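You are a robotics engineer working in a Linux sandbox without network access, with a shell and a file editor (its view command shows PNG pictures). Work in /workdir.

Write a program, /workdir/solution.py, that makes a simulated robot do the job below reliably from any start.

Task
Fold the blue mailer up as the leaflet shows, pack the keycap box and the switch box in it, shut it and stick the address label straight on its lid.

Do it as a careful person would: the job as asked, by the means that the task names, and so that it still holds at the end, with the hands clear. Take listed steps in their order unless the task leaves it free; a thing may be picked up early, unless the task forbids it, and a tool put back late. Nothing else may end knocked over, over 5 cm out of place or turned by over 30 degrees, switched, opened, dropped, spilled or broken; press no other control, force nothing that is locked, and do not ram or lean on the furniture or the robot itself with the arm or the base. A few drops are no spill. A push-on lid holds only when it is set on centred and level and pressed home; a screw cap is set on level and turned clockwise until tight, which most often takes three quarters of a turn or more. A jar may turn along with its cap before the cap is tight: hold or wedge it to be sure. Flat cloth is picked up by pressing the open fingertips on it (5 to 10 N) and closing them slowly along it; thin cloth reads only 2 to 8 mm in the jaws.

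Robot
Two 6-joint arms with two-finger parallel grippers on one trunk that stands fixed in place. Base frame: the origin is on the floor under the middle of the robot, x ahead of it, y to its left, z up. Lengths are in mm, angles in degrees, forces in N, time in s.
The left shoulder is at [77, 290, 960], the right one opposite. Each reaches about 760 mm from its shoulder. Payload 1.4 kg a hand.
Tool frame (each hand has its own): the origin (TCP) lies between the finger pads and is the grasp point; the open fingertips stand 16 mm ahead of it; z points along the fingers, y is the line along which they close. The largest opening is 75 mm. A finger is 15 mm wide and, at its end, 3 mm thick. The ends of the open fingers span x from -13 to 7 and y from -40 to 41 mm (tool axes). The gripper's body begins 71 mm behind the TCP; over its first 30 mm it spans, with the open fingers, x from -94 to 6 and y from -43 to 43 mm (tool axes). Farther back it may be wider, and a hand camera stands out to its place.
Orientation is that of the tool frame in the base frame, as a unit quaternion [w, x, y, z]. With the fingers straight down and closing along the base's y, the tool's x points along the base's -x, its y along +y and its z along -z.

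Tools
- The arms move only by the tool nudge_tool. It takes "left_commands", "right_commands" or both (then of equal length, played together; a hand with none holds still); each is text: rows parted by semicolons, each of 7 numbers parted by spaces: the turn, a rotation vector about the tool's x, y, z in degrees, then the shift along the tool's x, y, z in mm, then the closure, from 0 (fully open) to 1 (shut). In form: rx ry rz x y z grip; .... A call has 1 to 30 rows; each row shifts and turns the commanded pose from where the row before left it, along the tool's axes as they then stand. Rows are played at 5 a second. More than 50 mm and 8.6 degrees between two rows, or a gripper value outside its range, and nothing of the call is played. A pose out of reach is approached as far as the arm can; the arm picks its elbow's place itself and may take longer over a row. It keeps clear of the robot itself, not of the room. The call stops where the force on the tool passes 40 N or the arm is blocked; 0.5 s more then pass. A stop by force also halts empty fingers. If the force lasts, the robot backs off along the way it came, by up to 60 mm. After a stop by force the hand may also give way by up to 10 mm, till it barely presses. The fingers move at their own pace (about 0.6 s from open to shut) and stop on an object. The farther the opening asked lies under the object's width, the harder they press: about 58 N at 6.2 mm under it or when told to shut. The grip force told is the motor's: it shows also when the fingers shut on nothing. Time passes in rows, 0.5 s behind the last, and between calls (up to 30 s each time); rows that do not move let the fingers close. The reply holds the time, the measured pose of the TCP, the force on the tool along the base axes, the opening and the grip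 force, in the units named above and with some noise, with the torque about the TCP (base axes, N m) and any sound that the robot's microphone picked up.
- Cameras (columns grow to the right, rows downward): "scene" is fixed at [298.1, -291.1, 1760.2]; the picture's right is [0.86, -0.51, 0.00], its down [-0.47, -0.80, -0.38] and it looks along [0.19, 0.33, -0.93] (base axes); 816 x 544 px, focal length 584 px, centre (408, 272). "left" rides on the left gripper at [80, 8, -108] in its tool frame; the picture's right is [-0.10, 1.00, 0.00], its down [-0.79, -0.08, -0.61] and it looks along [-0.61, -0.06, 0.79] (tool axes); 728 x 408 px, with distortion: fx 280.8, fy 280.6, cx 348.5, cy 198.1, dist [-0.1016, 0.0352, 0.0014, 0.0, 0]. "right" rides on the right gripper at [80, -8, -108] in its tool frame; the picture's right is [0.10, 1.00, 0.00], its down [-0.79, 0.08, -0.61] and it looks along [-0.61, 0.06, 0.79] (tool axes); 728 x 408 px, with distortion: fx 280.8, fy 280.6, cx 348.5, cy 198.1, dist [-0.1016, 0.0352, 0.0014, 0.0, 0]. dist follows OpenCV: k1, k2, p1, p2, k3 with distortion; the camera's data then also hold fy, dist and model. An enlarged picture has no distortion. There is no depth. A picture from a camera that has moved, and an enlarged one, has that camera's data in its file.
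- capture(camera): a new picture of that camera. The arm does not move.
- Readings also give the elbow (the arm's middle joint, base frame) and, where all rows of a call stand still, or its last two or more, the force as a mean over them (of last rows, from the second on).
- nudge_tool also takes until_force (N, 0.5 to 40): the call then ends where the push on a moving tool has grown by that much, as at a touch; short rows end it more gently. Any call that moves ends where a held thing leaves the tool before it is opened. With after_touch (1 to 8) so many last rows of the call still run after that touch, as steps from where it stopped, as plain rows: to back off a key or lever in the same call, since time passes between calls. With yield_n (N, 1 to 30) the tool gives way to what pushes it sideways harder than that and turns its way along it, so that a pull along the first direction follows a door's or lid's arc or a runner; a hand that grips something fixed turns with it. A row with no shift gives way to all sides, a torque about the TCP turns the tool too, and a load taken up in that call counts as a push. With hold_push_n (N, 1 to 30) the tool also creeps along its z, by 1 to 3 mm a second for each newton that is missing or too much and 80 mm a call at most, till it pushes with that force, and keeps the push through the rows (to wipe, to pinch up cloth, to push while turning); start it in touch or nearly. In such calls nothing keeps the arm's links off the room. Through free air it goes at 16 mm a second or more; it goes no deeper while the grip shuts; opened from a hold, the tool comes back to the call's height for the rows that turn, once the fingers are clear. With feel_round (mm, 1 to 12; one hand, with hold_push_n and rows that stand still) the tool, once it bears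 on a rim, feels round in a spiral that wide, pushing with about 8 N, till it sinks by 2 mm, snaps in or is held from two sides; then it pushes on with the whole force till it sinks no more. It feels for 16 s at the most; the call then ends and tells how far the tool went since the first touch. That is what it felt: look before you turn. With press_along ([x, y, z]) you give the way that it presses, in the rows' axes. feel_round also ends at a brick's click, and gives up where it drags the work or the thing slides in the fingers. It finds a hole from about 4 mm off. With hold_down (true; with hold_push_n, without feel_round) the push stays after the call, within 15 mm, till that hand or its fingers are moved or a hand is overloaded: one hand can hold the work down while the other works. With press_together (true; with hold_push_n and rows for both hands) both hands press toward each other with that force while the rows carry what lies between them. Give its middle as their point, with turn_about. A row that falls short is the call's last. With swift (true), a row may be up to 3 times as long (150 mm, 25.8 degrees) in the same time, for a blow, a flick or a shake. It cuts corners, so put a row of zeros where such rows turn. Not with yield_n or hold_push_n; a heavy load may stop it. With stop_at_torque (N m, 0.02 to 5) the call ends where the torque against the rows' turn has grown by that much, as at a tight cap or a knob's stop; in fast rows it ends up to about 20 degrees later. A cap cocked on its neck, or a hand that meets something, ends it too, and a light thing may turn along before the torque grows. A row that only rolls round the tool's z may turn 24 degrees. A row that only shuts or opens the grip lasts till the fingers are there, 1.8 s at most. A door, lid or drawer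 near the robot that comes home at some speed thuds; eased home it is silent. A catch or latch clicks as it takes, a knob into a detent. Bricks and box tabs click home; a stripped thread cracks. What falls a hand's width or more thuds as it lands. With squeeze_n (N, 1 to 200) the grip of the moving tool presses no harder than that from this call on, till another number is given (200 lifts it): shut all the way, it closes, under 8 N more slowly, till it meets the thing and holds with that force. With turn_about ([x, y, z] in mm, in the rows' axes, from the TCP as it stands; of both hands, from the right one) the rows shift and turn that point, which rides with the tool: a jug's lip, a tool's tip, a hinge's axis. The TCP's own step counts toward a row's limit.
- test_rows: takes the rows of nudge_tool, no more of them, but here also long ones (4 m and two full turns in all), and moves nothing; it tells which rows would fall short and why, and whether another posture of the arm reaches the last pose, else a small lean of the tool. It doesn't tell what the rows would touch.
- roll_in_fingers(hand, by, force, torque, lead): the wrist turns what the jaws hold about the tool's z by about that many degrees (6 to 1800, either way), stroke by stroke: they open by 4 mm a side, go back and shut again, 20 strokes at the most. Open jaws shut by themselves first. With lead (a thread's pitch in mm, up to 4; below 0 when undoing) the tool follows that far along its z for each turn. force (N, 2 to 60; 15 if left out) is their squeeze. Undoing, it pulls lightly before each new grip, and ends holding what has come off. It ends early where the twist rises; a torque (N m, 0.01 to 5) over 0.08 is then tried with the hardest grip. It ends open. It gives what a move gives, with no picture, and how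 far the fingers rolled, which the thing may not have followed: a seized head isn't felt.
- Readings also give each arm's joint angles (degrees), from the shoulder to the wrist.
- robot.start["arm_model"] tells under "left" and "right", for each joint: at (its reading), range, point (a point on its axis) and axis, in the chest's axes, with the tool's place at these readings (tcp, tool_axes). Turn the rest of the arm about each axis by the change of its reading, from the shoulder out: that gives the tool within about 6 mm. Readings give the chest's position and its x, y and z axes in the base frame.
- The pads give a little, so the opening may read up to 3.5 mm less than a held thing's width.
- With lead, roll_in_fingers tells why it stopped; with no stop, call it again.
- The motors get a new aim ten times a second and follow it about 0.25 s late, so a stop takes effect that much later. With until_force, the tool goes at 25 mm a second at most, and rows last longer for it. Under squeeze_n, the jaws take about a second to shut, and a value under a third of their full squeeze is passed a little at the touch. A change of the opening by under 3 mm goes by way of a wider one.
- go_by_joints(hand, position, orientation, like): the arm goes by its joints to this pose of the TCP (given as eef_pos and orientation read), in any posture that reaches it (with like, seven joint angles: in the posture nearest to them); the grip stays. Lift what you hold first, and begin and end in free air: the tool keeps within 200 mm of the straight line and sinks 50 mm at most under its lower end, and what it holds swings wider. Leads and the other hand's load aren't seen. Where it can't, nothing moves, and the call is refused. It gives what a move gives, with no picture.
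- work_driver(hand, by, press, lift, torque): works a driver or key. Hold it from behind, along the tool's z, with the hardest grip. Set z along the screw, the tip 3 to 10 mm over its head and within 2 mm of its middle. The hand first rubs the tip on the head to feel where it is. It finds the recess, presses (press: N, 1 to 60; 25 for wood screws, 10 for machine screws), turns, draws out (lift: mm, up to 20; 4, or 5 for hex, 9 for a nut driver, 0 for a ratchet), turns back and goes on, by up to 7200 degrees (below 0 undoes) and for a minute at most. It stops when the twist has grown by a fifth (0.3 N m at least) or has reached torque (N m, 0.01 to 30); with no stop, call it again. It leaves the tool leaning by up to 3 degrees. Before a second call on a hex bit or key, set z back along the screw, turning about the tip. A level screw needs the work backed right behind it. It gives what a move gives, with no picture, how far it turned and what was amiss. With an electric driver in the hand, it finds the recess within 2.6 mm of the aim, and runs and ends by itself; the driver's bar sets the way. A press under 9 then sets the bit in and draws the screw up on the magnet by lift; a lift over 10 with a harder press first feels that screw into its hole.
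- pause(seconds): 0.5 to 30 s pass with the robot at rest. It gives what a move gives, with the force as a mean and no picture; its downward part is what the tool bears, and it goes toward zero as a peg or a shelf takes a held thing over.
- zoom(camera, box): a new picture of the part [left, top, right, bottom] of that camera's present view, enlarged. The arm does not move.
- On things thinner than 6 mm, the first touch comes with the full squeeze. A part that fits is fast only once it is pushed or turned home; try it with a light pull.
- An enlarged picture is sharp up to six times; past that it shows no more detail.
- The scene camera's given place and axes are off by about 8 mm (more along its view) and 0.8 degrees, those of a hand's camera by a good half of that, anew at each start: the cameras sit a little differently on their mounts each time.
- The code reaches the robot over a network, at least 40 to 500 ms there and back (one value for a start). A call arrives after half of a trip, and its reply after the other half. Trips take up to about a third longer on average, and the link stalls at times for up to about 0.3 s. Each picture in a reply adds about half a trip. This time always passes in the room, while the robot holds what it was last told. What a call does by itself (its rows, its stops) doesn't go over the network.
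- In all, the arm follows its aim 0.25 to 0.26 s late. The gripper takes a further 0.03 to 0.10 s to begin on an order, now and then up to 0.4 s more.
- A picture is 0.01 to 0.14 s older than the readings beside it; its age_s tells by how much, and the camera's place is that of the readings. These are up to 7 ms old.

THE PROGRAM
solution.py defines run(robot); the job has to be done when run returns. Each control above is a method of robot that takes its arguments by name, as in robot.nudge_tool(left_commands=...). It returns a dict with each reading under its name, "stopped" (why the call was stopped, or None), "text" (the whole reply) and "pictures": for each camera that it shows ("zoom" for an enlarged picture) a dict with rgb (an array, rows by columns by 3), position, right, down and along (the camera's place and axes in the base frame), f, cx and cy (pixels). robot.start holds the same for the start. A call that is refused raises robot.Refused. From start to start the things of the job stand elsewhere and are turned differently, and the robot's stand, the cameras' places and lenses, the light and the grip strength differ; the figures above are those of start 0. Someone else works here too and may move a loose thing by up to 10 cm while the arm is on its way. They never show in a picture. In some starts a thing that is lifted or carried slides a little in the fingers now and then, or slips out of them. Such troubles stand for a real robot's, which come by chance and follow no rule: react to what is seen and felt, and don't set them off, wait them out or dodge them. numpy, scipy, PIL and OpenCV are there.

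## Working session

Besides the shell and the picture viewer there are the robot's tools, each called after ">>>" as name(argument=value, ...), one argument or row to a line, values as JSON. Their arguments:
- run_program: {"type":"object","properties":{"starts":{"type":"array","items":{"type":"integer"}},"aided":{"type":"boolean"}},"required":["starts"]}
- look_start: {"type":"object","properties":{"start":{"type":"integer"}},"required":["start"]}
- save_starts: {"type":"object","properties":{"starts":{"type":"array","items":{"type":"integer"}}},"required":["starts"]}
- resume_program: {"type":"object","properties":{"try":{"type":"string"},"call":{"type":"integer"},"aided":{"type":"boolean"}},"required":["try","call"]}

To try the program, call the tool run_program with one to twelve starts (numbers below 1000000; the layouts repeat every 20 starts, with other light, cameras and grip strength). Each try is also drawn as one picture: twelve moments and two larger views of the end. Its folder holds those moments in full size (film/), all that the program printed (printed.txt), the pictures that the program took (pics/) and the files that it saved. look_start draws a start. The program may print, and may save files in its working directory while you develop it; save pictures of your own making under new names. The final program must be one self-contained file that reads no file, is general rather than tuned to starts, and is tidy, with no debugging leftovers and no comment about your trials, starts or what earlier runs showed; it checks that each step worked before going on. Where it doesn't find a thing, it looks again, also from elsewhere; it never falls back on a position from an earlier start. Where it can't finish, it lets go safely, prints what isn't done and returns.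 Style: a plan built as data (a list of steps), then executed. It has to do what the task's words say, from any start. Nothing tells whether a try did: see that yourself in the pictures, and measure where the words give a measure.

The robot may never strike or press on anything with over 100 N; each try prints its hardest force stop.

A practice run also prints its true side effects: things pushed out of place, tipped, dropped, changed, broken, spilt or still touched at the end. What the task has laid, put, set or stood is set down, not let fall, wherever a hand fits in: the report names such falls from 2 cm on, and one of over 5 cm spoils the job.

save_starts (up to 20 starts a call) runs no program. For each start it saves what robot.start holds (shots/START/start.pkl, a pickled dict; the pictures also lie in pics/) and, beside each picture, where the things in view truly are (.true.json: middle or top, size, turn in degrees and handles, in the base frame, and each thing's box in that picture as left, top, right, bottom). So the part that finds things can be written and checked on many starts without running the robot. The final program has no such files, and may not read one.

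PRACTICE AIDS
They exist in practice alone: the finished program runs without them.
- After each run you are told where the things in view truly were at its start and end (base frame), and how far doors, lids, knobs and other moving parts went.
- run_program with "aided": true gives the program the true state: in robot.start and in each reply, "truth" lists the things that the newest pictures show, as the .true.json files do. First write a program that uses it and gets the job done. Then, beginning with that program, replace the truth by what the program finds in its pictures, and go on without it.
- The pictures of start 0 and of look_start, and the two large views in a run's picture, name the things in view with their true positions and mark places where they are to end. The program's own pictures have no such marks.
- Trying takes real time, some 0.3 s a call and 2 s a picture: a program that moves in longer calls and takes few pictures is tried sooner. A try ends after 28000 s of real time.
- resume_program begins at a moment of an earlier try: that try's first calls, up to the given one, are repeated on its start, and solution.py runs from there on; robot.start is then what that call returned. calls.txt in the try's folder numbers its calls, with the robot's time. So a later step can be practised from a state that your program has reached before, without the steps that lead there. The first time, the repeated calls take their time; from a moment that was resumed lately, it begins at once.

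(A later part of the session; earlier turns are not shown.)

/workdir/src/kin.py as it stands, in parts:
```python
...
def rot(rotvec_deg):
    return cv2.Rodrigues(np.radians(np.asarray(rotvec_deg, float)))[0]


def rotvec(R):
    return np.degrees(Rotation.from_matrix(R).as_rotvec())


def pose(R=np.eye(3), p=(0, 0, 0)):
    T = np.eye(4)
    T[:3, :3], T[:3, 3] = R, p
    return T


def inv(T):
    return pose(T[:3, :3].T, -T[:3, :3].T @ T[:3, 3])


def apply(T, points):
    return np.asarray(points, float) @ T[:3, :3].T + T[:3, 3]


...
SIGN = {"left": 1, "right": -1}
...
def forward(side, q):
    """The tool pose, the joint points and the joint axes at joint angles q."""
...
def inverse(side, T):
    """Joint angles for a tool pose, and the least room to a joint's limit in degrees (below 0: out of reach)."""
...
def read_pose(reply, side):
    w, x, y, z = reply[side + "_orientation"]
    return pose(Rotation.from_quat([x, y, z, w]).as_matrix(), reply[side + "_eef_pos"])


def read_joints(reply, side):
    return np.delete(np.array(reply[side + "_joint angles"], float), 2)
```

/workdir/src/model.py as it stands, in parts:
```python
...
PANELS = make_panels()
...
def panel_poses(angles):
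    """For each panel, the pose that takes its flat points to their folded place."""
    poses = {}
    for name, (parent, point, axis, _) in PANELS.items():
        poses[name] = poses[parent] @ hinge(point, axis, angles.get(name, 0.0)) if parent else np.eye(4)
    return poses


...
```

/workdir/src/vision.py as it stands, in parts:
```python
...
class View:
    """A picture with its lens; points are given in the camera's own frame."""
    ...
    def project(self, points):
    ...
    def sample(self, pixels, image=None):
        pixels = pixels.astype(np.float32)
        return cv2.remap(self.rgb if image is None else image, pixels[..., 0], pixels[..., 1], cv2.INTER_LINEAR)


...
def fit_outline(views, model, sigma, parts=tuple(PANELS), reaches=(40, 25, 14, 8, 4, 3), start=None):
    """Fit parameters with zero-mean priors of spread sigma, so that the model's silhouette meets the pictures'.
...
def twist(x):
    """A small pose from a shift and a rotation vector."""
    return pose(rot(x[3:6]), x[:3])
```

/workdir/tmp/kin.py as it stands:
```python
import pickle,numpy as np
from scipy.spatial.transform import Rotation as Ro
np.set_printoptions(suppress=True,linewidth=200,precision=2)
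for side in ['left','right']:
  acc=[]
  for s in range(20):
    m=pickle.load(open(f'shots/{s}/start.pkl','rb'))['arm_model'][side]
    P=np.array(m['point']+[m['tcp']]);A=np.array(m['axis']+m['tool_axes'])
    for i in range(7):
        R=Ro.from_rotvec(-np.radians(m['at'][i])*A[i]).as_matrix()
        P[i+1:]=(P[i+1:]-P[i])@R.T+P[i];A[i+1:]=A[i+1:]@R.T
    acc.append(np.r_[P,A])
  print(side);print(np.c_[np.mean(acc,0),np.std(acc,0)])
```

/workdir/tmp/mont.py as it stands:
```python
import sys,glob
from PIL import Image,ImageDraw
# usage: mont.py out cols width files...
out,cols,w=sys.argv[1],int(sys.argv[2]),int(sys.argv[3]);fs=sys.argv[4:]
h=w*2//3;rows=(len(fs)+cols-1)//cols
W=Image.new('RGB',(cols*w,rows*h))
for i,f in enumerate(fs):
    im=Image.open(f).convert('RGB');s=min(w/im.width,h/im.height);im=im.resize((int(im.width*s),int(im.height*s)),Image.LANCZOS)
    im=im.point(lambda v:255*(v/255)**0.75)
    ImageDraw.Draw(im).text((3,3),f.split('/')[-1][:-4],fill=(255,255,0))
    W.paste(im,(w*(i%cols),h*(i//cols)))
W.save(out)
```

```bash
cd /workdir; cat > tmp/lib.py <<'E'
import pickle,sys,glob,os,time
for _f in open('/workdir/src/ORDER').read().split():
    exec(compile(open(f'/workdir/src/{_f}').read(),f'/workdir/src/{_f}','exec'))
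np.set_printoptions(suppress=True,linewidth=200,precision=1)
def overlay(view,T,angles,name=None,k=1):
    im=cv2.resize(np.ascontiguousarray(view.rgb[...,::-1]).astype(np.uint8),None,fx=k,fy=k)
    for n,P in panel_poses(angles).items():
        p=(view.project(apply(T@P,[(x,y,0) for x,y in PANELS[n][3]]))+.5)*k-.5
        cv2.polylines(im,[np.round(p*8).astype(np.int32)],True,(0,255,255),1,cv2.LINE_AA,shift=3)
    if name: cv2.imwrite(name,im)
    return im
E
echo kin.py model.py vision.py > src/ORDER
cat > tmp/a2.py <<'E'
exec(open('tmp/lib.py').read())
out=[]
for s in [7,10,16]:
    log=pickle.load(open(f'runs/004_start{s}/log.pkl','rb'))
    m=[t for t in log[0][1]['truth'] if t['name']=='blue mailer'][0]
    M=pose(rot((0,0,m['yaw'])),[*m['centre'][:2],741.4])
    for side,r in log:
        if side not in SIGN: continue
        v=View(r['pictures'][side]);T=read_pose(r,side)
        t0=time.time()
        x,cov,sc=fit_outline([v],lambda x:([inv(v.told@twist(x))@M],{}),[15,15,15,5,5,5],reaches=(40,30,20,14,8,4,3))
        a,b=np.sum(list(sc.values()),0)
        C=v.told@twist(x);Tt=C@inv(inv(T)@v.told)
        if s==7: print(s,side,a,b,'%.1fs'%(time.time()-t0),'tcp',Tt[:3,3]-T[:3,3],'rot(tool)',rotvec(T[:3,:3].T@Tt[:3,:3]),'q',read_joints(r,side).round(),'dq',read_joints(r,side)-inverse(side,r['cmd'])[0])
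        out.append(dict(s=s,side=side,T=T,C=C,told=v.told,a=a,b=b,cov=cov,cmd=r['cmd'],f=r[side+'_wrist_force'],tq=r[side+'_wrist_torque'],M=M))
pickle.dump(out,open('tmp/cal.pkl','wb'))
E
python3 tmp/a2.py;  python3 tmp/mont.py tmp/a.png 3 600 $(ls runs/004_start7/pics/*zoom.png | tail -3) $(ls runs/004_start7/pics/*left.png | tail -3)
```

```text
7 left 138 188 0.1s tcp [-1.4 -1.3 -4.8] rot(tool) [-3.2  2.2  0.1] q [ 16.  65.  54.  74.  58. -10.] dq [ 0.2 -0.9  1.2 -0.9  0.3  0.7]
7 left 172 245 0.1s tcp [ 4.3  4.5 -4.6] rot(tool) [-2.8 -1.5  0.8] q [38. 41. 84. 60. 94. 50.] dq [-0.   0.7 -0.1  0.2 -0.7 -0.3]
7 left 125 174 0.1s tcp [ 2.9  0.7 -0.7] rot(tool) [-3.   1.   0.9] q [ 29.  48.  76.  63. 101.   0.] dq [ 0.2 -0.8  0.7 -0.3 -0.4  0.3]
7 left 189 229 0.1s tcp [ 2.5  4.8 -6.2] rot(tool) [ 0.  -3.2  1. ] q [ 28.  18. 114.  50.  88. 104.] dq [-0.1  0.8 -0.3  0.4  0.4 -0.4]
7 left 141 143 0.1s tcp [ 1.3  0.7 -4.3] rot(tool) [ 0.1 -2.3  1.3] q [ 18.  16. 121.  29. 102. 106.] dq [ 0.4  0.3 -0.3  1.  -0.3 -0.2]
7 left 207 263 0.1s tcp [ 5.9  3.3 -0.8] rot(tool) [-2.9 -0.6  0.6] q [ 33.  23. 107.  60. 106.  26.] dq [-0.1 -0.5  0.4 -0.2 -0.6  0.6]
7 left 155 204 0.1s tcp [-0.7 -2.7 -5.7] rot(tool) [-3.   1.8  0.1] q [ 6. 34. 97. 52. 54. -0.] dq [ 0.1 -0.5  0.4  0.3  0.6  0.5]
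7 left 148 177 0.1s tcp [ 3.6  6.1 -5.6] rot(tool) [-2.8  2.5  0.5] q [ 43.  21. 108.  42.  80. -10.] dq [-0.   1.  -1.   0.8 -0.3  0.8]
7 left 170 225 0.1s tcp [ 3.3  4.4 -3.9] rot(tool) [-3.2  0.8  1.1] q [ 40.  25. 109.  40.  92.  16.] dq [ 0.1 -0.7 -0.2  0.4 -0.6 -0.7]
7 left 159 218 0.1s tcp [ 0.3 -1.1 -4.6] rot(tool) [-2.5  2.3  0.2] q [  5.  37.  97.  50.  59. -16.] dq [-0.1 -0.9  0.8 -0.8  0.7  0.6]
7 left 159 244 0.1s tcp [ 2.6  4.2 -6. ] rot(tool) [-3.5  0.7  0.3] q [ 31.  32. 106.  44.  71.  17.] dq [ 0.1  1.  -0.4  0.4 -0.4 -0.4]
7 left 166 215 0.1s tcp [ 1.5  0.2 -6.4] rot(tool) [-2.8  0.   0.7] q [  8.  13. 136.  18.  73.  32.] dq [ 0.7  0.7  0.1 -0.1 -0.3  0. ]
7 left 127 177 0.1s tcp [ 3.   4.9 -1.5] rot(tool) [0.3 3.8 0.3] q [ 31.  42.  84.  59.  80. -74.] dq [-0.2 -0.4  0.5 -0.5 -0.6  0.7]
7 left 150 196 0.1s tcp [-0.5 -5.8 -8.3] rot(tool) [-2.7 -1.2 -0.1] q [ -2.  43. 102.  36.  44.  55.] dq [ 0.1 -0.2 -0.6  0.6  0.5 -0.6]
7 left 176 244 0.1s tcp [ 3.8  3.9 -5.5] rot(tool) [-3.1 -0.7  0.6] q [35. 36. 92. 54. 87. 37.] dq [-0.2  1.2  0.5 -0.8 -0.5  0.7]
7 left 177 231 0.1s tcp [ 1.8  3.2 -6.3] rot(tool) [-1.3 -2.4  1.2] q [ 33.  23. 112.  33.  92.  84.] dq [ 0.1  1.2 -0.7  0.7 -0.7 -0.5]
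7 right 188 274 0.1s tcp [-1.9 -4.3 -3. ] rot(tool) [ 1.  -1.3 -1.6] q [59. 44. 86. 32. 91. 69.] dq [ 0.6 -1.7  2.  -0.2 -0.2  0.2]
7 right 159 177 0.1s tcp [-2.4  1.   1.4] rot(tool) [ 0.1 -1.6 -1.2] q [38. 48. 73. 57. 91. 86.] dq [ 0.1 -1.1  1.1 -0.9  0.4 -0.4]
7 right 88 138 0.0s tcp [  3.7 -11.1  -2.7] rot(tool) [-1.6  2.1 -1.9] q [ 58.  52.  72.  15.  99. -79.] dq [-0.2 -1.3  0.7  0.3 -0.3  0.2]
7 right 179 223 0.1s tcp [ 1.7 -7.3 -1.9] rot(tool) [ 0.9  1.2 -1. ] q [ 47.  43.  81.  52.  61. -15.] dq [ 0.3  0.8 -0.1 -0.6  0.5 -0.4]
7 right 215 279 0.1s tcp [-0.6 -5.6  0.8] rot(tool) [ 1.3 -0.1 -1. ] q [51. 44. 82. 47. 91. 34.] dq [-0.3 -0.7 -0.3  0.4 -0.3 -0.2]
7 right 179 264 0.1s tcp [ 2.4 -8.9  0.3] rot(tool) [ 0.5  1.7 -1.1] q [ 57.  42.  88.  39.  93. -20.] dq [-0.4  0.9 -0.1  0.4 -0.5  0.5]
7 right 160 166 0.1s tcp [-3.5  1.3  0.3] rot(tool) [-0.3 -1.8 -1.4] q [ 36.  33.  99.  32.  83. 105.] dq [ 0.4  0.9 -0.2  0.3  0.7 -0.5]
7 right 149 181 0.1s tcp [-3.  -5.4 -0.1] rot(tool) [ 1.1 -0.5 -1. ] q [38. 50. 71. 43. 83. 40.] dq [-0.3 -1.2  1.2 -0.9  0.4  0.4]
7 right 194 251 0.1s tcp [-1.6 -3.8 -0.5] rot(tool) [ 1.3  0.  -1.2] q [ 57.  47.  71.  59. 106.  33.] dq [-0.1  0.2  1.2 -1.6 -0.5  0.3]
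7 right 139 269 0.1s tcp [ 2.5 -5.   2.6] rot(tool) [ 0.7  1.3 -1. ] q [ 59.  58.  59.  67. 108. -11.] dq [-0.3 -0.8  0.5 -0.3 -0.6  0.5]
7 right 209 285 0.1s tcp [ 1.9 -3.6  3. ] rot(tool) [-1.3  1.9 -1.5] q [ 54.  44.  76.  56. 104. -74.] dq [ 0.3  1.  -0.3  0.4  0.5  0.5]
7 right 137 170 0.1s tcp [ 7.  -6.1  0.3] rot(tool) [-0.7  2.  -0.8] q [ 58.  40.  77.  63.  86. -64.] dq [-0.1  0.8 -0.2 -0.7  0.7 -0.4]
7 right 167 242 0.1s tcp [-2.4 -3.6 -1.8] rot(tool) [ 0.9 -1.2 -1.3] q [ 45.  40. 100.  18.  72.  66.] dq [ 0.3  0.2 -0.2  0.6  0.5 -0.5]
7 right 145 220 0.1s tcp [ 1.1 -0.6  0.4] rot(tool) [-0.1 -1.8 -0.9] q [49. 40. 92. 46. 86. 99.] dq [-0.2 -0.4  0.7 -0.4 -0.5 -0.4]
7 right 204 290 0.1s tcp [ 0.6 -8.2  2.5] rot(tool) [-0.1  1.9 -1.7] q [ 57.  42.  92.  29. 115. -40.] dq [-0.3 -0.7 -0.2  0.3 -0.4  0.3]
7 right 158 205 0.1s tcp [ 1.8 -8.6 -0.4] rot(tool) [ 0.8  1.6 -1.8] q [ 68.  52.  72.  43. 119. -13.] dq [-0.2 -1.3  1.6 -1.3 -0.8 -0.7]
```

View /workdir/tmp/a.png

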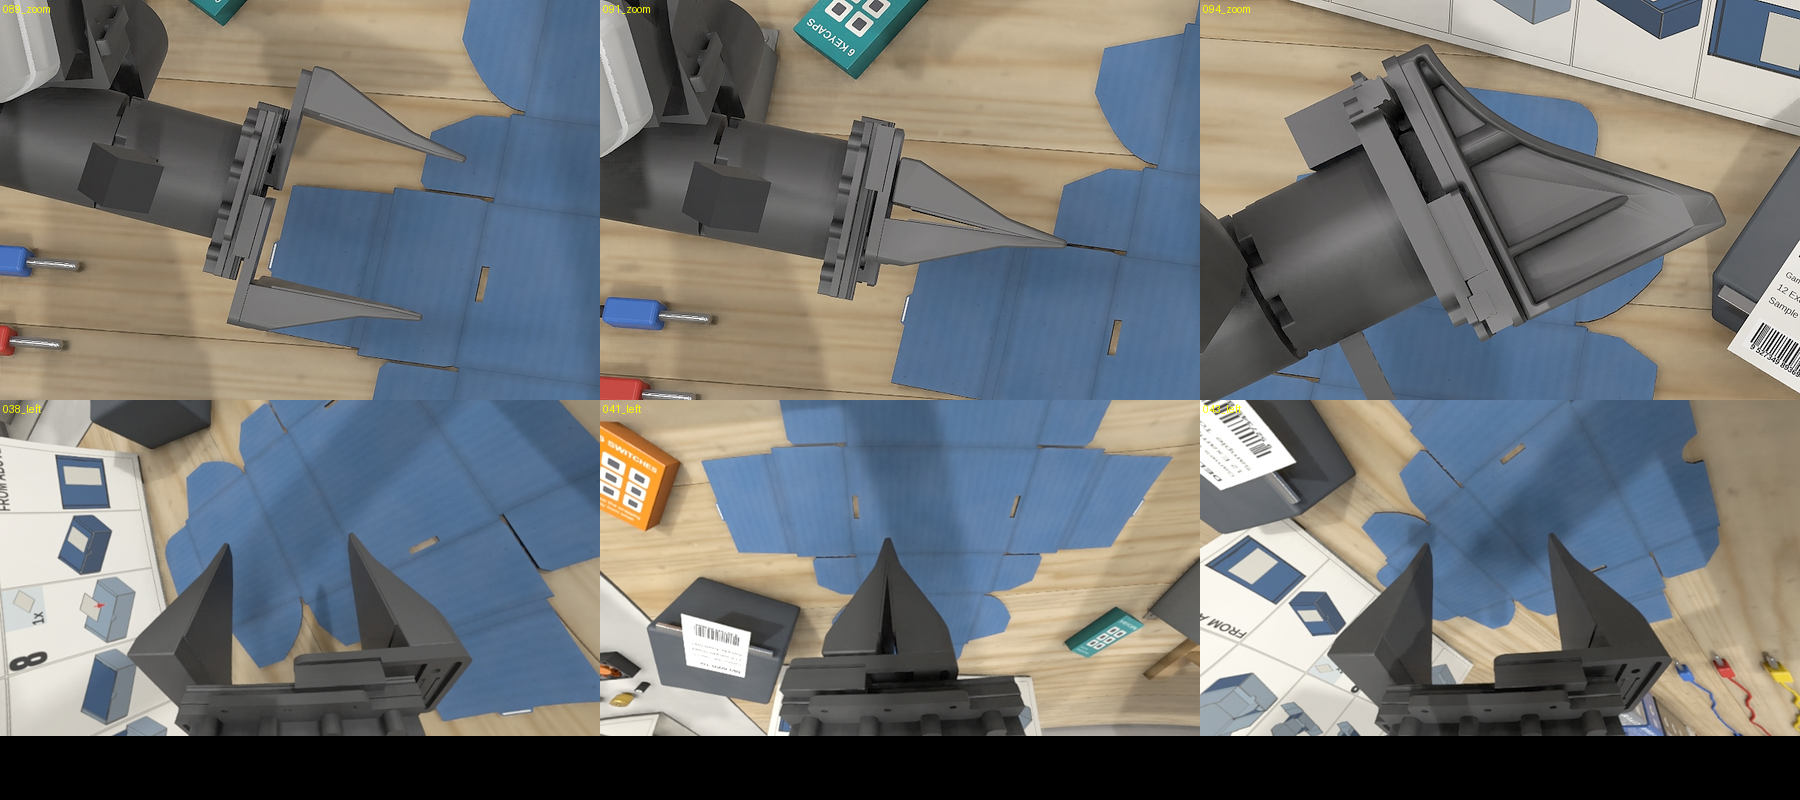

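```bash
cd /workdir; cat > tmp/a3.py <<'E'
exec(open('tmp/lib.py').read())
np.set_printoptions(precision=2)
D=pickle.load(open('tmp/cal.pkl','rb'))
def grav(side,q):
    T,P,A=forward(side,q)
    ms=[(1.2,(P[1]+P[2])/2,1),(0.9,(P[2]+P[3])/2,2),(0.45,(P[3]+P[4])/2,3),(0.4,P[4],4),(0.6,apply(T,(-44,0,-90)),5)]
    return np.array([sum(np.cross(p-P[j],(0,0,-9.81e-3*m))@A[j] for m,p,k in ms if k>=j) for j in range(6)])
for s in [7,10,16]:
  for side in SIGN:
    d=[e for e in D if e['s']==s and e['side']==side and e['a']>0.5*e['b'] and e['a']>90]
    for e in d:
        e['q']=inverse(side,e['T'])[0];e['g']=grav(side,e['q']);e['dq']=e['q']-inverse(side,e['cmd'])[0]
    for name,use in [('off+mount',[1,1,0,0,0,0]),('+shift',[1,1,1,0,0,0]),('+tilt',[1,1,1,1,0,0]),('shift+sag',[1,1,1,0,1,0]),('shift+sag+play',[1,1,1,0,1,1]),('all',[1]*6)]:
        sig=np.r_[[3]*6,[5]*3,[.5]*3,[20*use[2]]*3,[2*use[3]]*3,[.5*use[4]]*6,[.5*use[5]]*6]+1e-6
        def res(y,raw=False):
            x=y*sig;out=[]
            for e in d:
                B=twist(x[12:18]);c=np.array([60,300*SIGN[side],960]);B[:3,3]+=c-B[:3,:3]@c
                T=B@forward(side,e['q']+x[:6]+x[18:24]*e['g']+x[24:30]*np.tanh(e['g']/.05))[0]
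                C=T@inv(e['T'])@e['told']@twist(x[6:12])
                E=inv(T)@e['C']@inv(C)@T
                out.append(np.r_[E[:3,3],rotvec(E[:3,:3])*(1 if raw else 3)])
            return np.array(out) if raw else np.r_[np.ravel(out)/.5,y]
        y=least_squares(res,np.zeros(30),loss='soft_l1',max_nfev=12).x;x=y*sig
        print(s,side,len(d),name,'rms',np.sqrt((res(y,True)**2).mean(0)))
        if name=='shift+sag+play': print('   off',x[:6],'mount',x[6:12],'shift',x[12:15],'sag',x[18:24],'play',x[24:30])
E
python3 tmp/a3.py
cat > tmp/a4.py <<'E'
exec(open('tmp/lib.py').read())
log=pickle.load(open(f'runs/004_start7/log.pkl','rb'))
P=[r for k,r in log if k=='profile']
ims=[]
for r,ax in zip(P[1:],[1,0]):
    v=View(r['pictures']['zoom']);T=inv(v.told)@read_pose(r,'left');S=6
    Z,U=np.meshgrid(np.arange(-120,30,1/S),np.arange(-60,60,1/S) if ax else np.arange(-110,30,1/S))
    pts=np.stack([0*U,U,Z] if ax else [U,0*U,Z],-1)
    im=np.ascontiguousarray(v.sample(v.project(apply(T,pts)))[...,::-1]*1.3).clip(0,255).astype(np.uint8)
    im[::60]=(0,255,255);im[:,::60]=(0,255,255);ims.append(im)
cv2.imwrite('tmp/a.png',np.concatenate([np.pad(ims[0],((0,120),(0,0),(0,0))),ims[1]],1))
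E
python3 tmp/a4.py
```

```text
7 left 16 off+mount rms [2.39 1.84 0.79 0.16 0.23 0.23]
7 left 16 +shift rms [1.   0.8  0.67 0.18 0.21 0.23]
7 left 16 +tilt rms [1.03 0.59 0.47 0.16 0.13 0.18]
7 left 16 shift+sag rms [0.9  0.71 0.61 0.14 0.19 0.22]
7 left 16 shift+sag+play rms [0.76 0.66 0.59 0.13 0.17 0.22]
   off [ 1.19 -0.57  0.03 -0.02  3.1   0.35] mount [-0.39  0.03  1.01  0.34 -0.09 -0.1 ] shift [ 9.49 -2.2   0.7 ] sag [-0.    0.01  0.38 -0.01 -1.35 -0.  ] play [ 0.   -0.02  0.    0.08  0.33  0.  ]
7 left 16 all rms [0.8  0.51 0.31 0.09 0.12 0.17]
7 right 15 off+mount rms [1.69 1.   1.38 0.15 0.15 0.27]
7 right 15 +shift rms [1.37 0.72 1.23 0.13 0.1  0.26]
7 right 15 +tilt rms [0.97 0.75 0.39 0.11 0.08 0.18]
7 right 15 shift+sag rms [1.28 0.5  1.28 0.13 0.13 0.26]
7 right 15 shift+sag+play rms [1.27 0.49 1.28 0.14 0.13 0.26]
   off [-0.24 -1.89  0.44 -0.33  1.68 -1.34] mount [ 0.02 -0.58 -6.14 -0.01  0.57  0.39] shift [ 2.59  6.91 -1.05] sag [ 0.    0.14  0.29  0.44  0.   -0.  ] play [ 0.   -0.04  0.01  0.05  0.07  0.  ]
7 right 15 all rms [0.95 0.49 0.33 0.07 0.06 0.18]
10 left 16 off+mount rms [1.31 1.21 0.66 0.22 0.29 0.24]
10 left 16 +shift rms [0.83 1.01 0.57 0.18 0.2  0.23]
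10 left 16 +tilt rms [0.78 0.79 0.43 0.19 0.13 0.19]
10 left 16 shift+sag rms [0.72 0.88 0.45 0.14 0.14 0.21]
10 left 16 shift+sag+play rms [0.72 0.75 0.47 0.13 0.13 0.21]
   off [ 0.02 -0.    0.05 -1.96  1.52 -2.82] mount [-1.83 -1.01 -4.9  -0.07 -0.32 -0.1 ] shift [-0.71 -5.84  3.72] sag [ 0.   -0.03  0.39  0.18 -0.56  0.  ] play [ 0.   -0.    0.    0.06  0.21  0.  ]
10 left 16 all rms [0.73 0.57 0.32 0.11 0.1  0.19]
10 right 13 off+mount rms [1.   1.26 1.07 0.13 0.19 0.24]
10 right 13 +shift rms [1.13 0.87 1.15 0.12 0.13 0.24]
10 right 13 +tilt rms [1.14 0.81 0.52 0.14 0.16 0.2 ]
10 right 13 shift+sag rms [0.95 0.77 1.07 0.1  0.15 0.23]
10 right 13 shift+sag+play rms [0.95 0.79 1.07 0.09 0.14 0.23]
   off [ 0.46 -1.48  0.13 -0.59  1.54  3.03] mount [ 1.11 -2.53 -2.15  0.19 -0.03  0.05] shift [ 3.88 -0.64 -2.84] sag [ 0.    0.05  0.3   0.73  0.11 -0.  ] play [-0.   -0.04  0.    0.03  0.05  0.  ]
10 right 13 all rms [0.94 0.74 0.48 0.09 0.13 0.19]
16 left 14 off+mount rms [3.82 3.09 1.32 0.54 0.54 0.94]
16 left 14 +shift rms [3.01 2.8  1.21 0.38 0.41 0.97]
16 left 14 +tilt rms [2.78 2.62 1.16 0.41 0.36 1.02]
16 left 14 shift+sag rms [3.24 2.68 1.07 0.41 0.37 0.95]
16 left 14 shift+sag+play rms [3.17 2.67 1.08 0.4  0.37 0.96]
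   off [ 0.06  0.6  -1.4  -0.61  3.07 -0.07] mount [-2.7   4.71 -5.34 -0.27 -0.1  -0.03] shift [-5.79 -5.85  2.77] sag [-0.    0.    0.3   0.97 -1.47 -0.  ] play [ 0.    0.02 -0.04 -0.03  0.15  0.  ]
16 left 14 all rms [2.82 2.58 1.19 0.34 0.36 1.04]
16 right 14 off+mount rms [2.8  4.   3.13 0.37 0.89 0.37]
16 right 14 +shift rms [1.52 1.23 0.63 0.24 0.19 0.41]
16 right 14 +tilt rms [1.27 1.31 0.63 0.18 0.15 0.37]
16 right 14 shift+sag rms [1.69 1.02 0.57 0.31 0.29 0.42]
16 right 14 shift+sag+play rms [1.57 0.95 0.57 0.24 0.22 0.42]
   off [ 2.22 -1.28 -0.04 -1.68 -0.78 -2.35] mount [ 1.88  1.49  5.48 -0.25  0.47  0.23] shift [  5.09 -21.59  -7.3 ] sag [-0.    0.05  0.16  0.02  0.    0.  ] play [ 0.   -0.04 -0.   -0.02  0.08  0.  ]
16 right 14 all rms [1.77 1.1  0.59 0.34 0.24 0.4 ]
```

View /workdir/tmp/a.png

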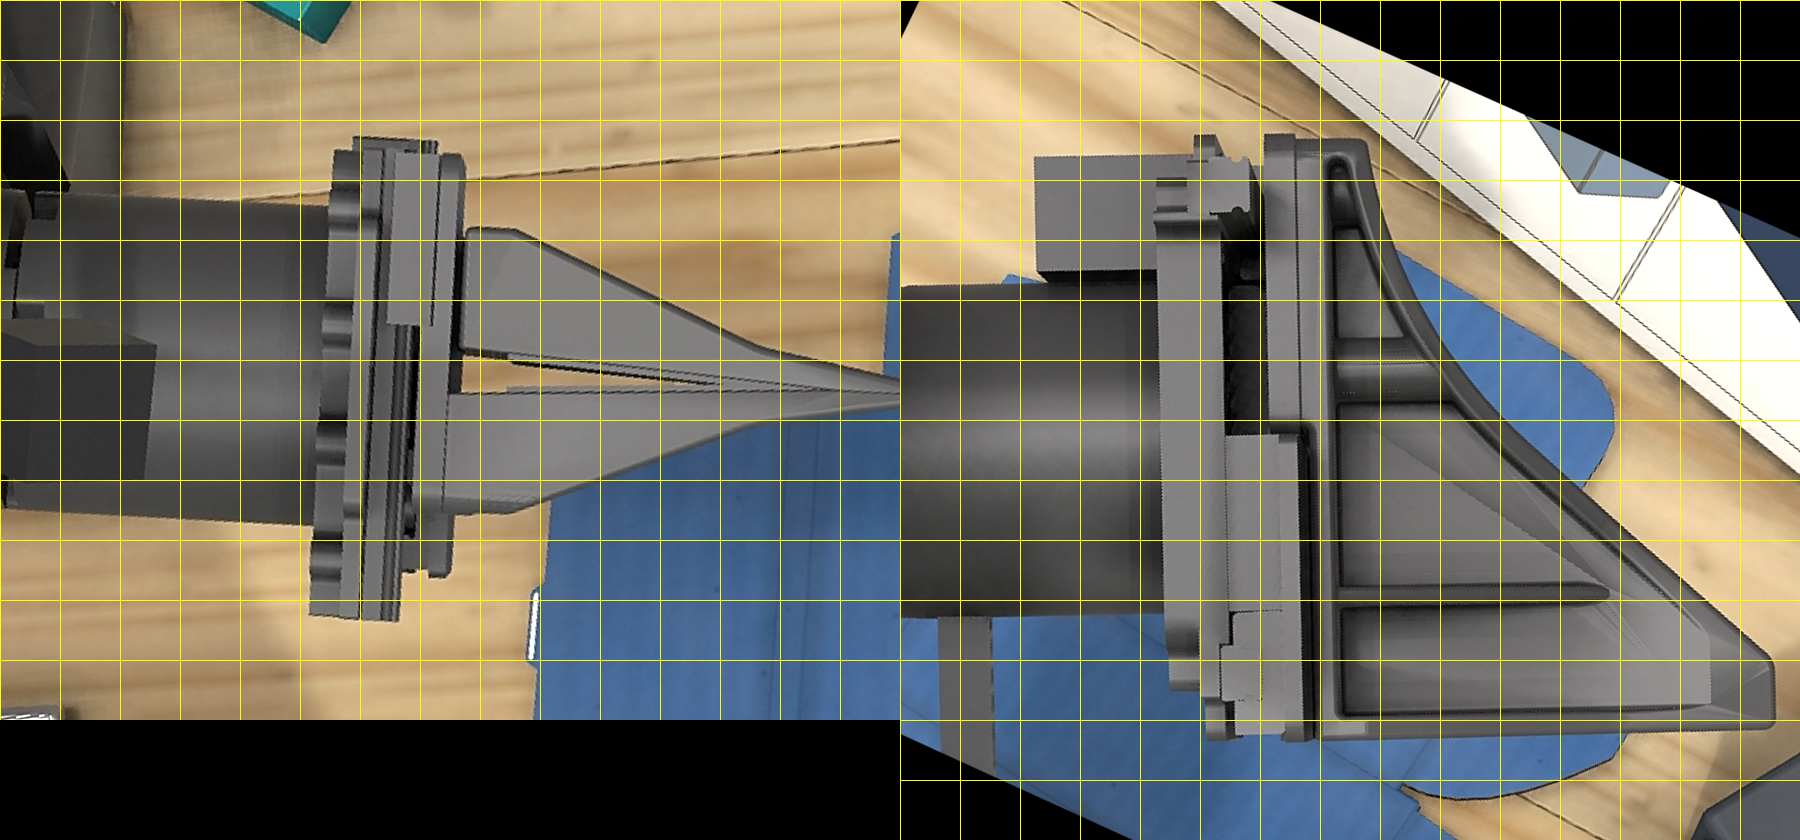

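```bash
cd /workdir; cat > tmp/e3.py <<'E'

import pickle,time,os
def run(robot):
    np.set_printoptions(suppress=True,linewidth=200,precision=1)
    log=[]
    cmd={s:read_pose(robot.start,s) for s in SIGN}
    print(robot.test_rows(left_commands='0 0 0 0 0 0 0')['text'])
    print(robot.test_rows(left_commands='0 0 0 -900 0 0 0')['text'])
    D=np.diag([-1.,1,-1])
    for s in SIGN:
        r=robot.go_by_joints(hand=s,position=[300,250*SIGN[s],950],orientation=[0,0,1,0]);cmd[s]=pose(D,(300,250*SIGN[s],950))
    print(r['text'][:200],r['right_eef_pos'])
    def go(qs,n=2):
        kw={}
        for side in qs:
            A=cmd[side];qa=inverse(side,A)[0];qb=qs[side]
            rows=[];P=A
            for i in range(1,n+1):
                Q=forward(side,qa+(qb-qa)*i/n)[0];Dd=inv(P)@Q;P=Q
                rows.append(' '.join('%.3f'%v for v in [*rotvec(Dd[:3,:3]),*Dd[:3,3],1]))
            kw[side+'_commands']=';'.join(rows);cmd[side]=P
        r=robot.nudge_tool(swift=True,**kw)
        if r['stopped'] or 'short' in r['text']: print(r['text'][:300])
        return r
    rng=np.random.default_rng(1)
    for p in [(300,250,950),(330,120,880),(450,150,880)]:
        q0={s:inverse(s,pose(D,np.multiply(p,(1,SIGN[s],1))))[0] for s in SIGN}
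        go(q0,6);prev=q0
        for i in range(16):
            q={s:q0[s]+rng.uniform(-1,1,6)*(2.5 if i%8<4 else 5) for s in SIGN}
            n=[2,6][i%2];r=go(q,n);log.append((prev,q,r,n));prev=q
    pickle.dump(log,open('log.pkl','wb'))
    print(os.getcwd(),os.path.exists('/workdir/src'))
E
cat src/kin.py tmp/e3.py > solution.py
```

```text
(no output)
```

>>> run_program(
  starts=[7,10],
)

```text
start 7: the program ran to its end; ended at 91 s after 55 calls; force stops 0; side effects: none; picture: runs/005_start7/film.png
truly, at the start (base frame, mm): blue mailer middle [344.0, 116.0, 741.0], turned -94.0 degrees; keycap box middle [550.0, 369.0, 748.0], turned 58.0 degrees; blue mailer inside top [348.0, 115.0, 743.0], turned -94.0 degrees; switch box middle [297.0, -141.0, 748.0], turned 44.0 degrees; address label middle [437.0, -98.0, 815.0], turned -118.0 degrees; blue mailer left outer wall middle [351.0, 224.0, 741.0], turned to -0.0 degrees (shut 90.0, open 0.0); blue mailer left wall top middle [353.0, 256.0, 741.0], turned to -0.0 degrees (shut 90.0, open 0.0); blue mailer left front ear middle [273.0, 219.0, 741.0], turned to -0.0 degrees (shut 90.0, open 0.0); blue mailer left inner wall middle [355.0, 287.0, 741.0], turned to -0.0 degrees (shut 90.0, open 0.0); blue mailer left back ear middle [428.0, 209.0, 741.0], turned to 0.0 degrees (shut 90.0, open 0.0); blue mailer front wall middle [266.0, 121.0, 741.0], turned to 0.0 degrees (shut 90.0, open 0.0); blue mailer back wall middle [423.0, 111.0, 741.0], turned to -0.0 degrees (shut 90.0, open 0.0); blue mailer left lid wing middle [506.0, 195.0, 741.0], turned to 0.0 degrees (shut 90.0, open 0.0); processor middle [445.0, -465.0, 757.0], turned -90.0 degrees; blue mailer lid middle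 [500.0, 106.0, 741.0], turned to -0.0 degrees (shut 90.0, open 0.0); chip heat sink middle [445.0, -395.0, 748.0], turned -90.0 degrees
truly, at the end (base frame, mm): blue mailer middle [344.0, 116.0, 741.0], turned -94.0 degrees; keycap box middle [550.0, 369.0, 748.0], turned 58.0 degrees; blue mailer inside top [348.0, 115.0, 743.0], turned -94.0 degrees; switch box middle [297.0, -141.0, 748.0], turned 44.0 degrees; address label middle [437.0, -98.0, 815.0], turned -118.0 degrees; label feeder middle [475.0, -119.0, 777.0], turned -118.0 degrees; blue mailer back wall middle [423.0, 111.0, 741.0], turned to -0.0 degrees (shut 90.0, open 0.0); blue mailer left back ear middle [428.0, 209.0, 741.0], turned to 0.0 degrees (shut 90.0, open 0.0); blue mailer left lid wing middle [506.0, 195.0, 741.0], turned to 0.0 degrees (shut 90.0, open 0.0); blue mailer lid middle [500.0, 106.0, 741.0], turned to -0.0 degrees (shut 90.0, open 0.0); blue mailer left outer wall middle [351.0, 224.0, 741.0], turned to -0.0 degrees (shut 90.0, open 0.0); blue mailer tuck flap middle [574.0, 101.0, 741.0], turned to -0.0 degrees (shut 90.0, open 0.0); blue mailer left wall top middle [353.0, 256.0, 741.0], turned to -0.0 degrees (shut 90.0, open 0.0); blue mailer right inner wall middle [333.0, -56.0, 741.0], turned to -0.0 degrees (shut 90.0, open 0.0); blue mailer right lid wing middle [495.0, 16.0, 741.0], turned to 0.0 degrees (shut 90.0, open 0.0); blue mailer right back ear middle [415.0, 12.0, 741.0], turned to 0.0 degrees (shut 90.0, open 0.0)
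truly, parts that move: blue mailer left outer wall turns from 90 (shut) to 0 (open) degrees: -0 at the start, -0 to -0 on the way, -0 at the end; blue mailer left wall top turns from 90 (shut) to 0 (open) degrees: -0 at the start, -0 to -0 on the way, -0 at the end; blue mailer left front ear turns from 90 (shut) to 0 (open) degrees: -0 at the start, -0 to -0 on the way, -0 at the end; blue mailer left inner wall turns from 90 (shut) to 0 (open) degrees: -0 at the start, -0 to -0 on the way, -0 at the end; blue mailer left back ear turns from 90 (shut) to 0 (open) degrees: 0 at the start, 0 to 0 on the way, 0 at the end; blue mailer front wall turns from 90 (shut) to 0 (open) degrees: 0 at the start, 0 to 0 on the way, 0 at the end; blue mailer back wall turns from 90 (shut) to 0 (open) degrees: -0 at the start, -0 to -0 on the way, -0 at the end; blue mailer left lid wing turns from 90 (shut) to 0 (open) degrees: 0 at the start, 0 to 0 on the way, 0 at the end
every row is in reach
left hand would fall short: row 1 (row 1: joint 4 at its end (1 is at the shoulder); short by 769.0 mm and 0.0 degrees; no clear posture reaches the last pose from here)
t: 3.2
left_eef_pos: [299.7, 250.0, 949.8]
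left_orientation: [-0.006, -0.002, 1.0, 0.005]
left_wrist_force: [4.2, -1.5, 1.0]
left_wrist_torque: [0.01, 0.03, 0.08]
left_grip_width: 74.9
left_grip_force [301.6, -250.0, 949.2]
/workdir/runs/005_start7 True

start 10: the program ran to its end; ended at 91 s after 55 calls; force stops 0; side effects: none; picture: runs/005_start10/film.png
truly, at the start (base frame, mm): blue mailer middle [302.0, 50.0, 741.0], turned -88.0 degrees; keycap box middle [575.0, 260.0, 748.0], turned -105.0 degrees; blue mailer inside top [306.0, 50.0, 743.0], turned -88.0 degrees; switch box middle [386.0, -183.0, 748.0], turned -41.0 degrees; address label middle [466.0, -133.0, 815.0], turned -86.0 degrees; blue mailer left back ear middle [377.0, 151.0, 741.0], turned to 0.0 degrees (shut 90.0, open 0.0); blue mailer left wall top middle [298.0, 191.0, 741.0], turned to -0.0 degrees (shut 90.0, open 0.0); blue mailer left outer wall middle [299.0, 159.0, 741.0], turned to -0.0 degrees (shut 90.0, open 0.0); blue mailer left inner wall middle [297.0, 222.0, 741.0], turned to -0.0 degrees (shut 90.0, open 0.0); blue mailer right inner wall middle [307.0, -121.0, 741.0], turned to -0.0 degrees (shut 90.0, open 0.0); blue mailer right wall top middle [306.0, -90.0, 741.0], turned to -0.0 degrees (shut 90.0, open 0.0); label feeder middle [509.0, -130.0, 777.0], turned -86.0 degrees; blue mailer left lid wing middle [456.0, 145.0, 741.0], turned to 0.0 degrees (shut 90.0, open 0.0); blue mailer right outer wall middle [305.0, -59.0, 741.0], turned to -0.0 degrees (shut 90.0, open 0.0); blue mailer right back ear middle [383.0, -46.0, 741.0], turned to 0.0 degrees (shut 90.0, open 0.0); blue mailer left front ear middle [222.0, 147.0, 741.0], turned to -0.0 degrees (shut 90.0, open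 0.0)
truly, at the end (base frame, mm): blue mailer middle [302.0, 50.0, 741.0], turned -88.0 degrees; keycap box middle [575.0, 260.0, 748.0], turned -105.0 degrees; blue mailer inside top [306.0, 50.0, 743.0], turned -88.0 degrees; switch box middle [386.0, -183.0, 748.0], turned -41.0 degrees; address label middle [466.0, -133.0, 815.0], turned -86.0 degrees; label feeder middle [509.0, -130.0, 777.0], turned -86.0 degrees; blue mailer left lid wing middle [456.0, 145.0, 741.0], turned to 0.0 degrees (shut 90.0, open 0.0); blue mailer left back ear middle [377.0, 151.0, 741.0], turned to 0.0 degrees (shut 90.0, open 0.0); blue mailer right lid wing middle [461.0, -35.0, 741.0], turned to 0.0 degrees (shut 90.0, open 0.0); blue mailer lid middle [459.0, 55.0, 741.0], turned to -0.0 degrees (shut 90.0, open 0.0); blue mailer right back ear middle [383.0, -46.0, 741.0], turned to 0.0 degrees (shut 90.0, open 0.0); blue mailer back wall middle [381.0, 53.0, 741.0], turned to -0.0 degrees (shut 90.0, open 0.0); blue mailer tuck flap middle [532.0, 57.0, 741.0], turned to -0.0 degrees (shut 90.0, open 0.0); blue mailer right inner wall middle [307.0, -121.0, 741.0], turned to -0.0 degrees (shut 90.0, open 0.0); blue mailer right wall top middle [306.0, -90.0, 741.0], turned to -0.0 degrees (shut 90.0, open 0.0); blue mailer left outer wall middle [299.0, 159.0, 741.0], turned to -0.0 degrees (shut 90.0, open 0.0)
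truly, parts that move: blue mailer left back ear turns from 90 (shut) to 0 (open) degrees: 0 at the start, 0 to 0 on the way, 0 at the end; blue mailer left wall top turns from 90 (shut) to 0 (open) degrees: -0 at the start, -0 to -0 on the way, -0 at the end; blue mailer left outer wall turns from 90 (shut) to 0 (open) degrees: -0 at the start, -0 to -0 on the way, -0 at the end; blue mailer left inner wall turns from 90 (shut) to 0 (open) degrees: -0 at the start, -0 to -0 on the way, -0 at the end; blue mailer right inner wall turns from 90 (shut) to 0 (open) degrees: -0 at the start, -0 to -0 on the way, -0 at the end; blue mailer right wall top turns from 90 (shut) to 0 (open) degrees: -0 at the start, -0 to -0 on the way, -0 at the end; blue mailer left lid wing turns from 90 (shut) to 0 (open) degrees: 0 at the start, 0 to 0 on the way, 0 at the end; blue mailer right outer wall turns from 90 (shut) to 0 (open) degrees: -0 at the start, -0 to -0 on the way, -0 at the end
every row is in reach
left hand would fall short: row 1 (row 1: joint 4 at its end (1 is at the shoulder); short by 790.0 mm and 0.0 degrees; no clear posture reaches the last pose from here)
t: 3.1
left_eef_pos: [299.5, 249.8, 949.8]
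left_orientation: [-0.005, -0.002, 1.0, 0.006]
left_wrist_force: [2.7, -0.6, 0.3]
left_wrist_torque: [0.08, 0.06, 0.03]
left_grip_width: 74.9
left_grip_force [300.6, -248.0, 948.8]
/workdir/runs/005_start10 True
```

```bash
cd /workdir; cat > tmp/a5.py <<'E'
exec(open('tmp/lib.py').read())
np.set_printoptions(precision=2)
for s in [7,10]:
  log=pickle.load(open(f'runs/005_start{s}/log.pkl','rb'))
  for side in SIGN:
    E=[];Tq=[];Mv=[];N=[];pq=None
    for prev,q,r,n in log:
        qm=inverse(side,read_pose(r,side))[0];T,P,A=forward(side,qm)
        J=np.c_[np.cross(A,T[:3,3]-P)/1000,A]
        Tq.append(J@np.r_[r[side+'_wrist_force'],r[side+'_wrist_torque']]);E.append(qm-q[side]);Mv.append(q[side]-prev[side]);N.append(n)
    E,Tq,Mv,N=map(np.array,(E,Tq,Mv,N))
    print(s,side,'kp',np.array([np.polyfit(np.radians(E[:,j]),Tq[:,j],1)[0] for j in range(6)]))
    for k in range(3):
        sl=slice(16*k,16*k+16);o=[]
        for j in range(6):
            m=np.abs(Mv[sl,j])>1.8;e=E[sl,j][m];sg=np.sign(Mv[sl,j][m]);c=np.polyfit(sg,e,1);o.append([-c[0],c[1],np.std(e-np.polyval(c,sg))])
        o=np.array(o).T;print('   fric',o[0],'bias',o[1],'sd',o[2])
    for n in (2,6): print('   n',n,np.array([-(E[:,j]*np.sign(Mv[:,j]))[(N==n)&(np.abs(Mv[:,j])>1.8)].mean() for j in range(6)]))
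E
python3 tmp/a5.py
```

```text
7 left kp [25.34 -0.32 56.74  0.53  4.34  6.66]
   fric [0.25 0.58 0.55 0.54 0.53 0.45] bias [ 0.01  0.13  0.05  0.01 -0.01  0.02] sd [0.15 0.18 0.2  0.19 0.11 0.21]
   fric [0.26 0.74 0.45 0.43 0.65 0.53] bias [-0.09  0.11 -0.04 -0.07 -0.04 -0.08] sd [0.1  0.22 0.29 0.16 0.08 0.16]
   fric [0.26 0.86 0.39 0.16 0.55 0.45] bias [-0.08 -0.11  0.48 -0.23  0.01  0.  ] sd [0.08 0.23 0.37 0.06 0.09 0.16]
   n 2 [0.24 0.68 0.5  0.4  0.58 0.46]
   n 6 [0.27 0.71 0.39 0.48 0.58 0.5 ]
7 right kp [41.57  7.22 42.4  20.4   7.07  7.56]
   fric [0.29 0.66 0.62 0.53 0.58 0.44] bias [-0.06  0.13  0.02 -0.01  0.01 -0.02] sd [0.11 0.07 0.07 0.1  0.07 0.1 ]
   fric [0.23 0.87 0.56 0.64 0.66 0.47] bias [-0.1   0.24 -0.1   0.1   0.02 -0.06] sd [0.1  0.24 0.24 0.07 0.05 0.17]
   fric [0.24 0.87 0.61 0.54 0.56 0.42] bias [-0.06  0.28 -0.13  0.16  0.09  0.05] sd [0.11 0.36 0.52 0.3  0.16 0.12]
   n 2 [0.19 0.86 0.65 0.45 0.56 0.43]
   n 6 [0.32 0.75 0.55 0.61 0.61 0.46]
10 left kp [37.64 -7.64 80.62 16.86  4.35  4.96]
   fric [0.28 0.53 0.53 0.59 0.6  0.51] bias [-0.05  0.1   0.15 -0.06  0.06 -0.08] sd [0.07 0.12 0.12 0.12 0.14 0.13]
   fric [0.24 0.71 0.46 0.73 0.5  0.45] bias [-0.05  0.03  0.2  -0.27  0.06 -0.04] sd [0.03 0.05 0.18 0.16 0.05 0.11]
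   fric [0.27 1.   0.67 0.56 0.51 0.48] bias [-0.06  0.16  0.23 -0.21  0.02  0.02] sd [0.08 0.13 0.21 0.13 0.07 0.14]
   n 2 [0.26 0.65 0.52 0.69 0.52 0.5 ]
   n 6 [0.28 0.78 0.62 0.64 0.56 0.45]
10 right kp [29.81 13.47 75.61 15.59  7.4   7.68]
   fric [0.2  0.65 0.43 0.48 0.55 0.49] bias [0.02 0.12 0.05 0.02 0.08 0.02] sd [0.09 0.11 0.12 0.14 0.15 0.13]
   fric [0.26 0.67 0.37 0.37 0.44 0.49] bias [-0.02  0.23 -0.1  -0.    0.01 -0.  ] sd [0.08 0.12 0.11 0.1  0.09 0.1 ]
   fric [0.29 0.98 0.19 0.5  0.42 0.46] bias [ 0.    0.16 -0.15  0.06  0.07 -0.09] sd [0.08 0.16 0.29 0.24 0.09 0.13]
   n 2 [0.25 0.87 0.32 0.44 0.41 0.48]
   n 6 [0.24 0.67 0.32 0.49 0.51 0.49]
```

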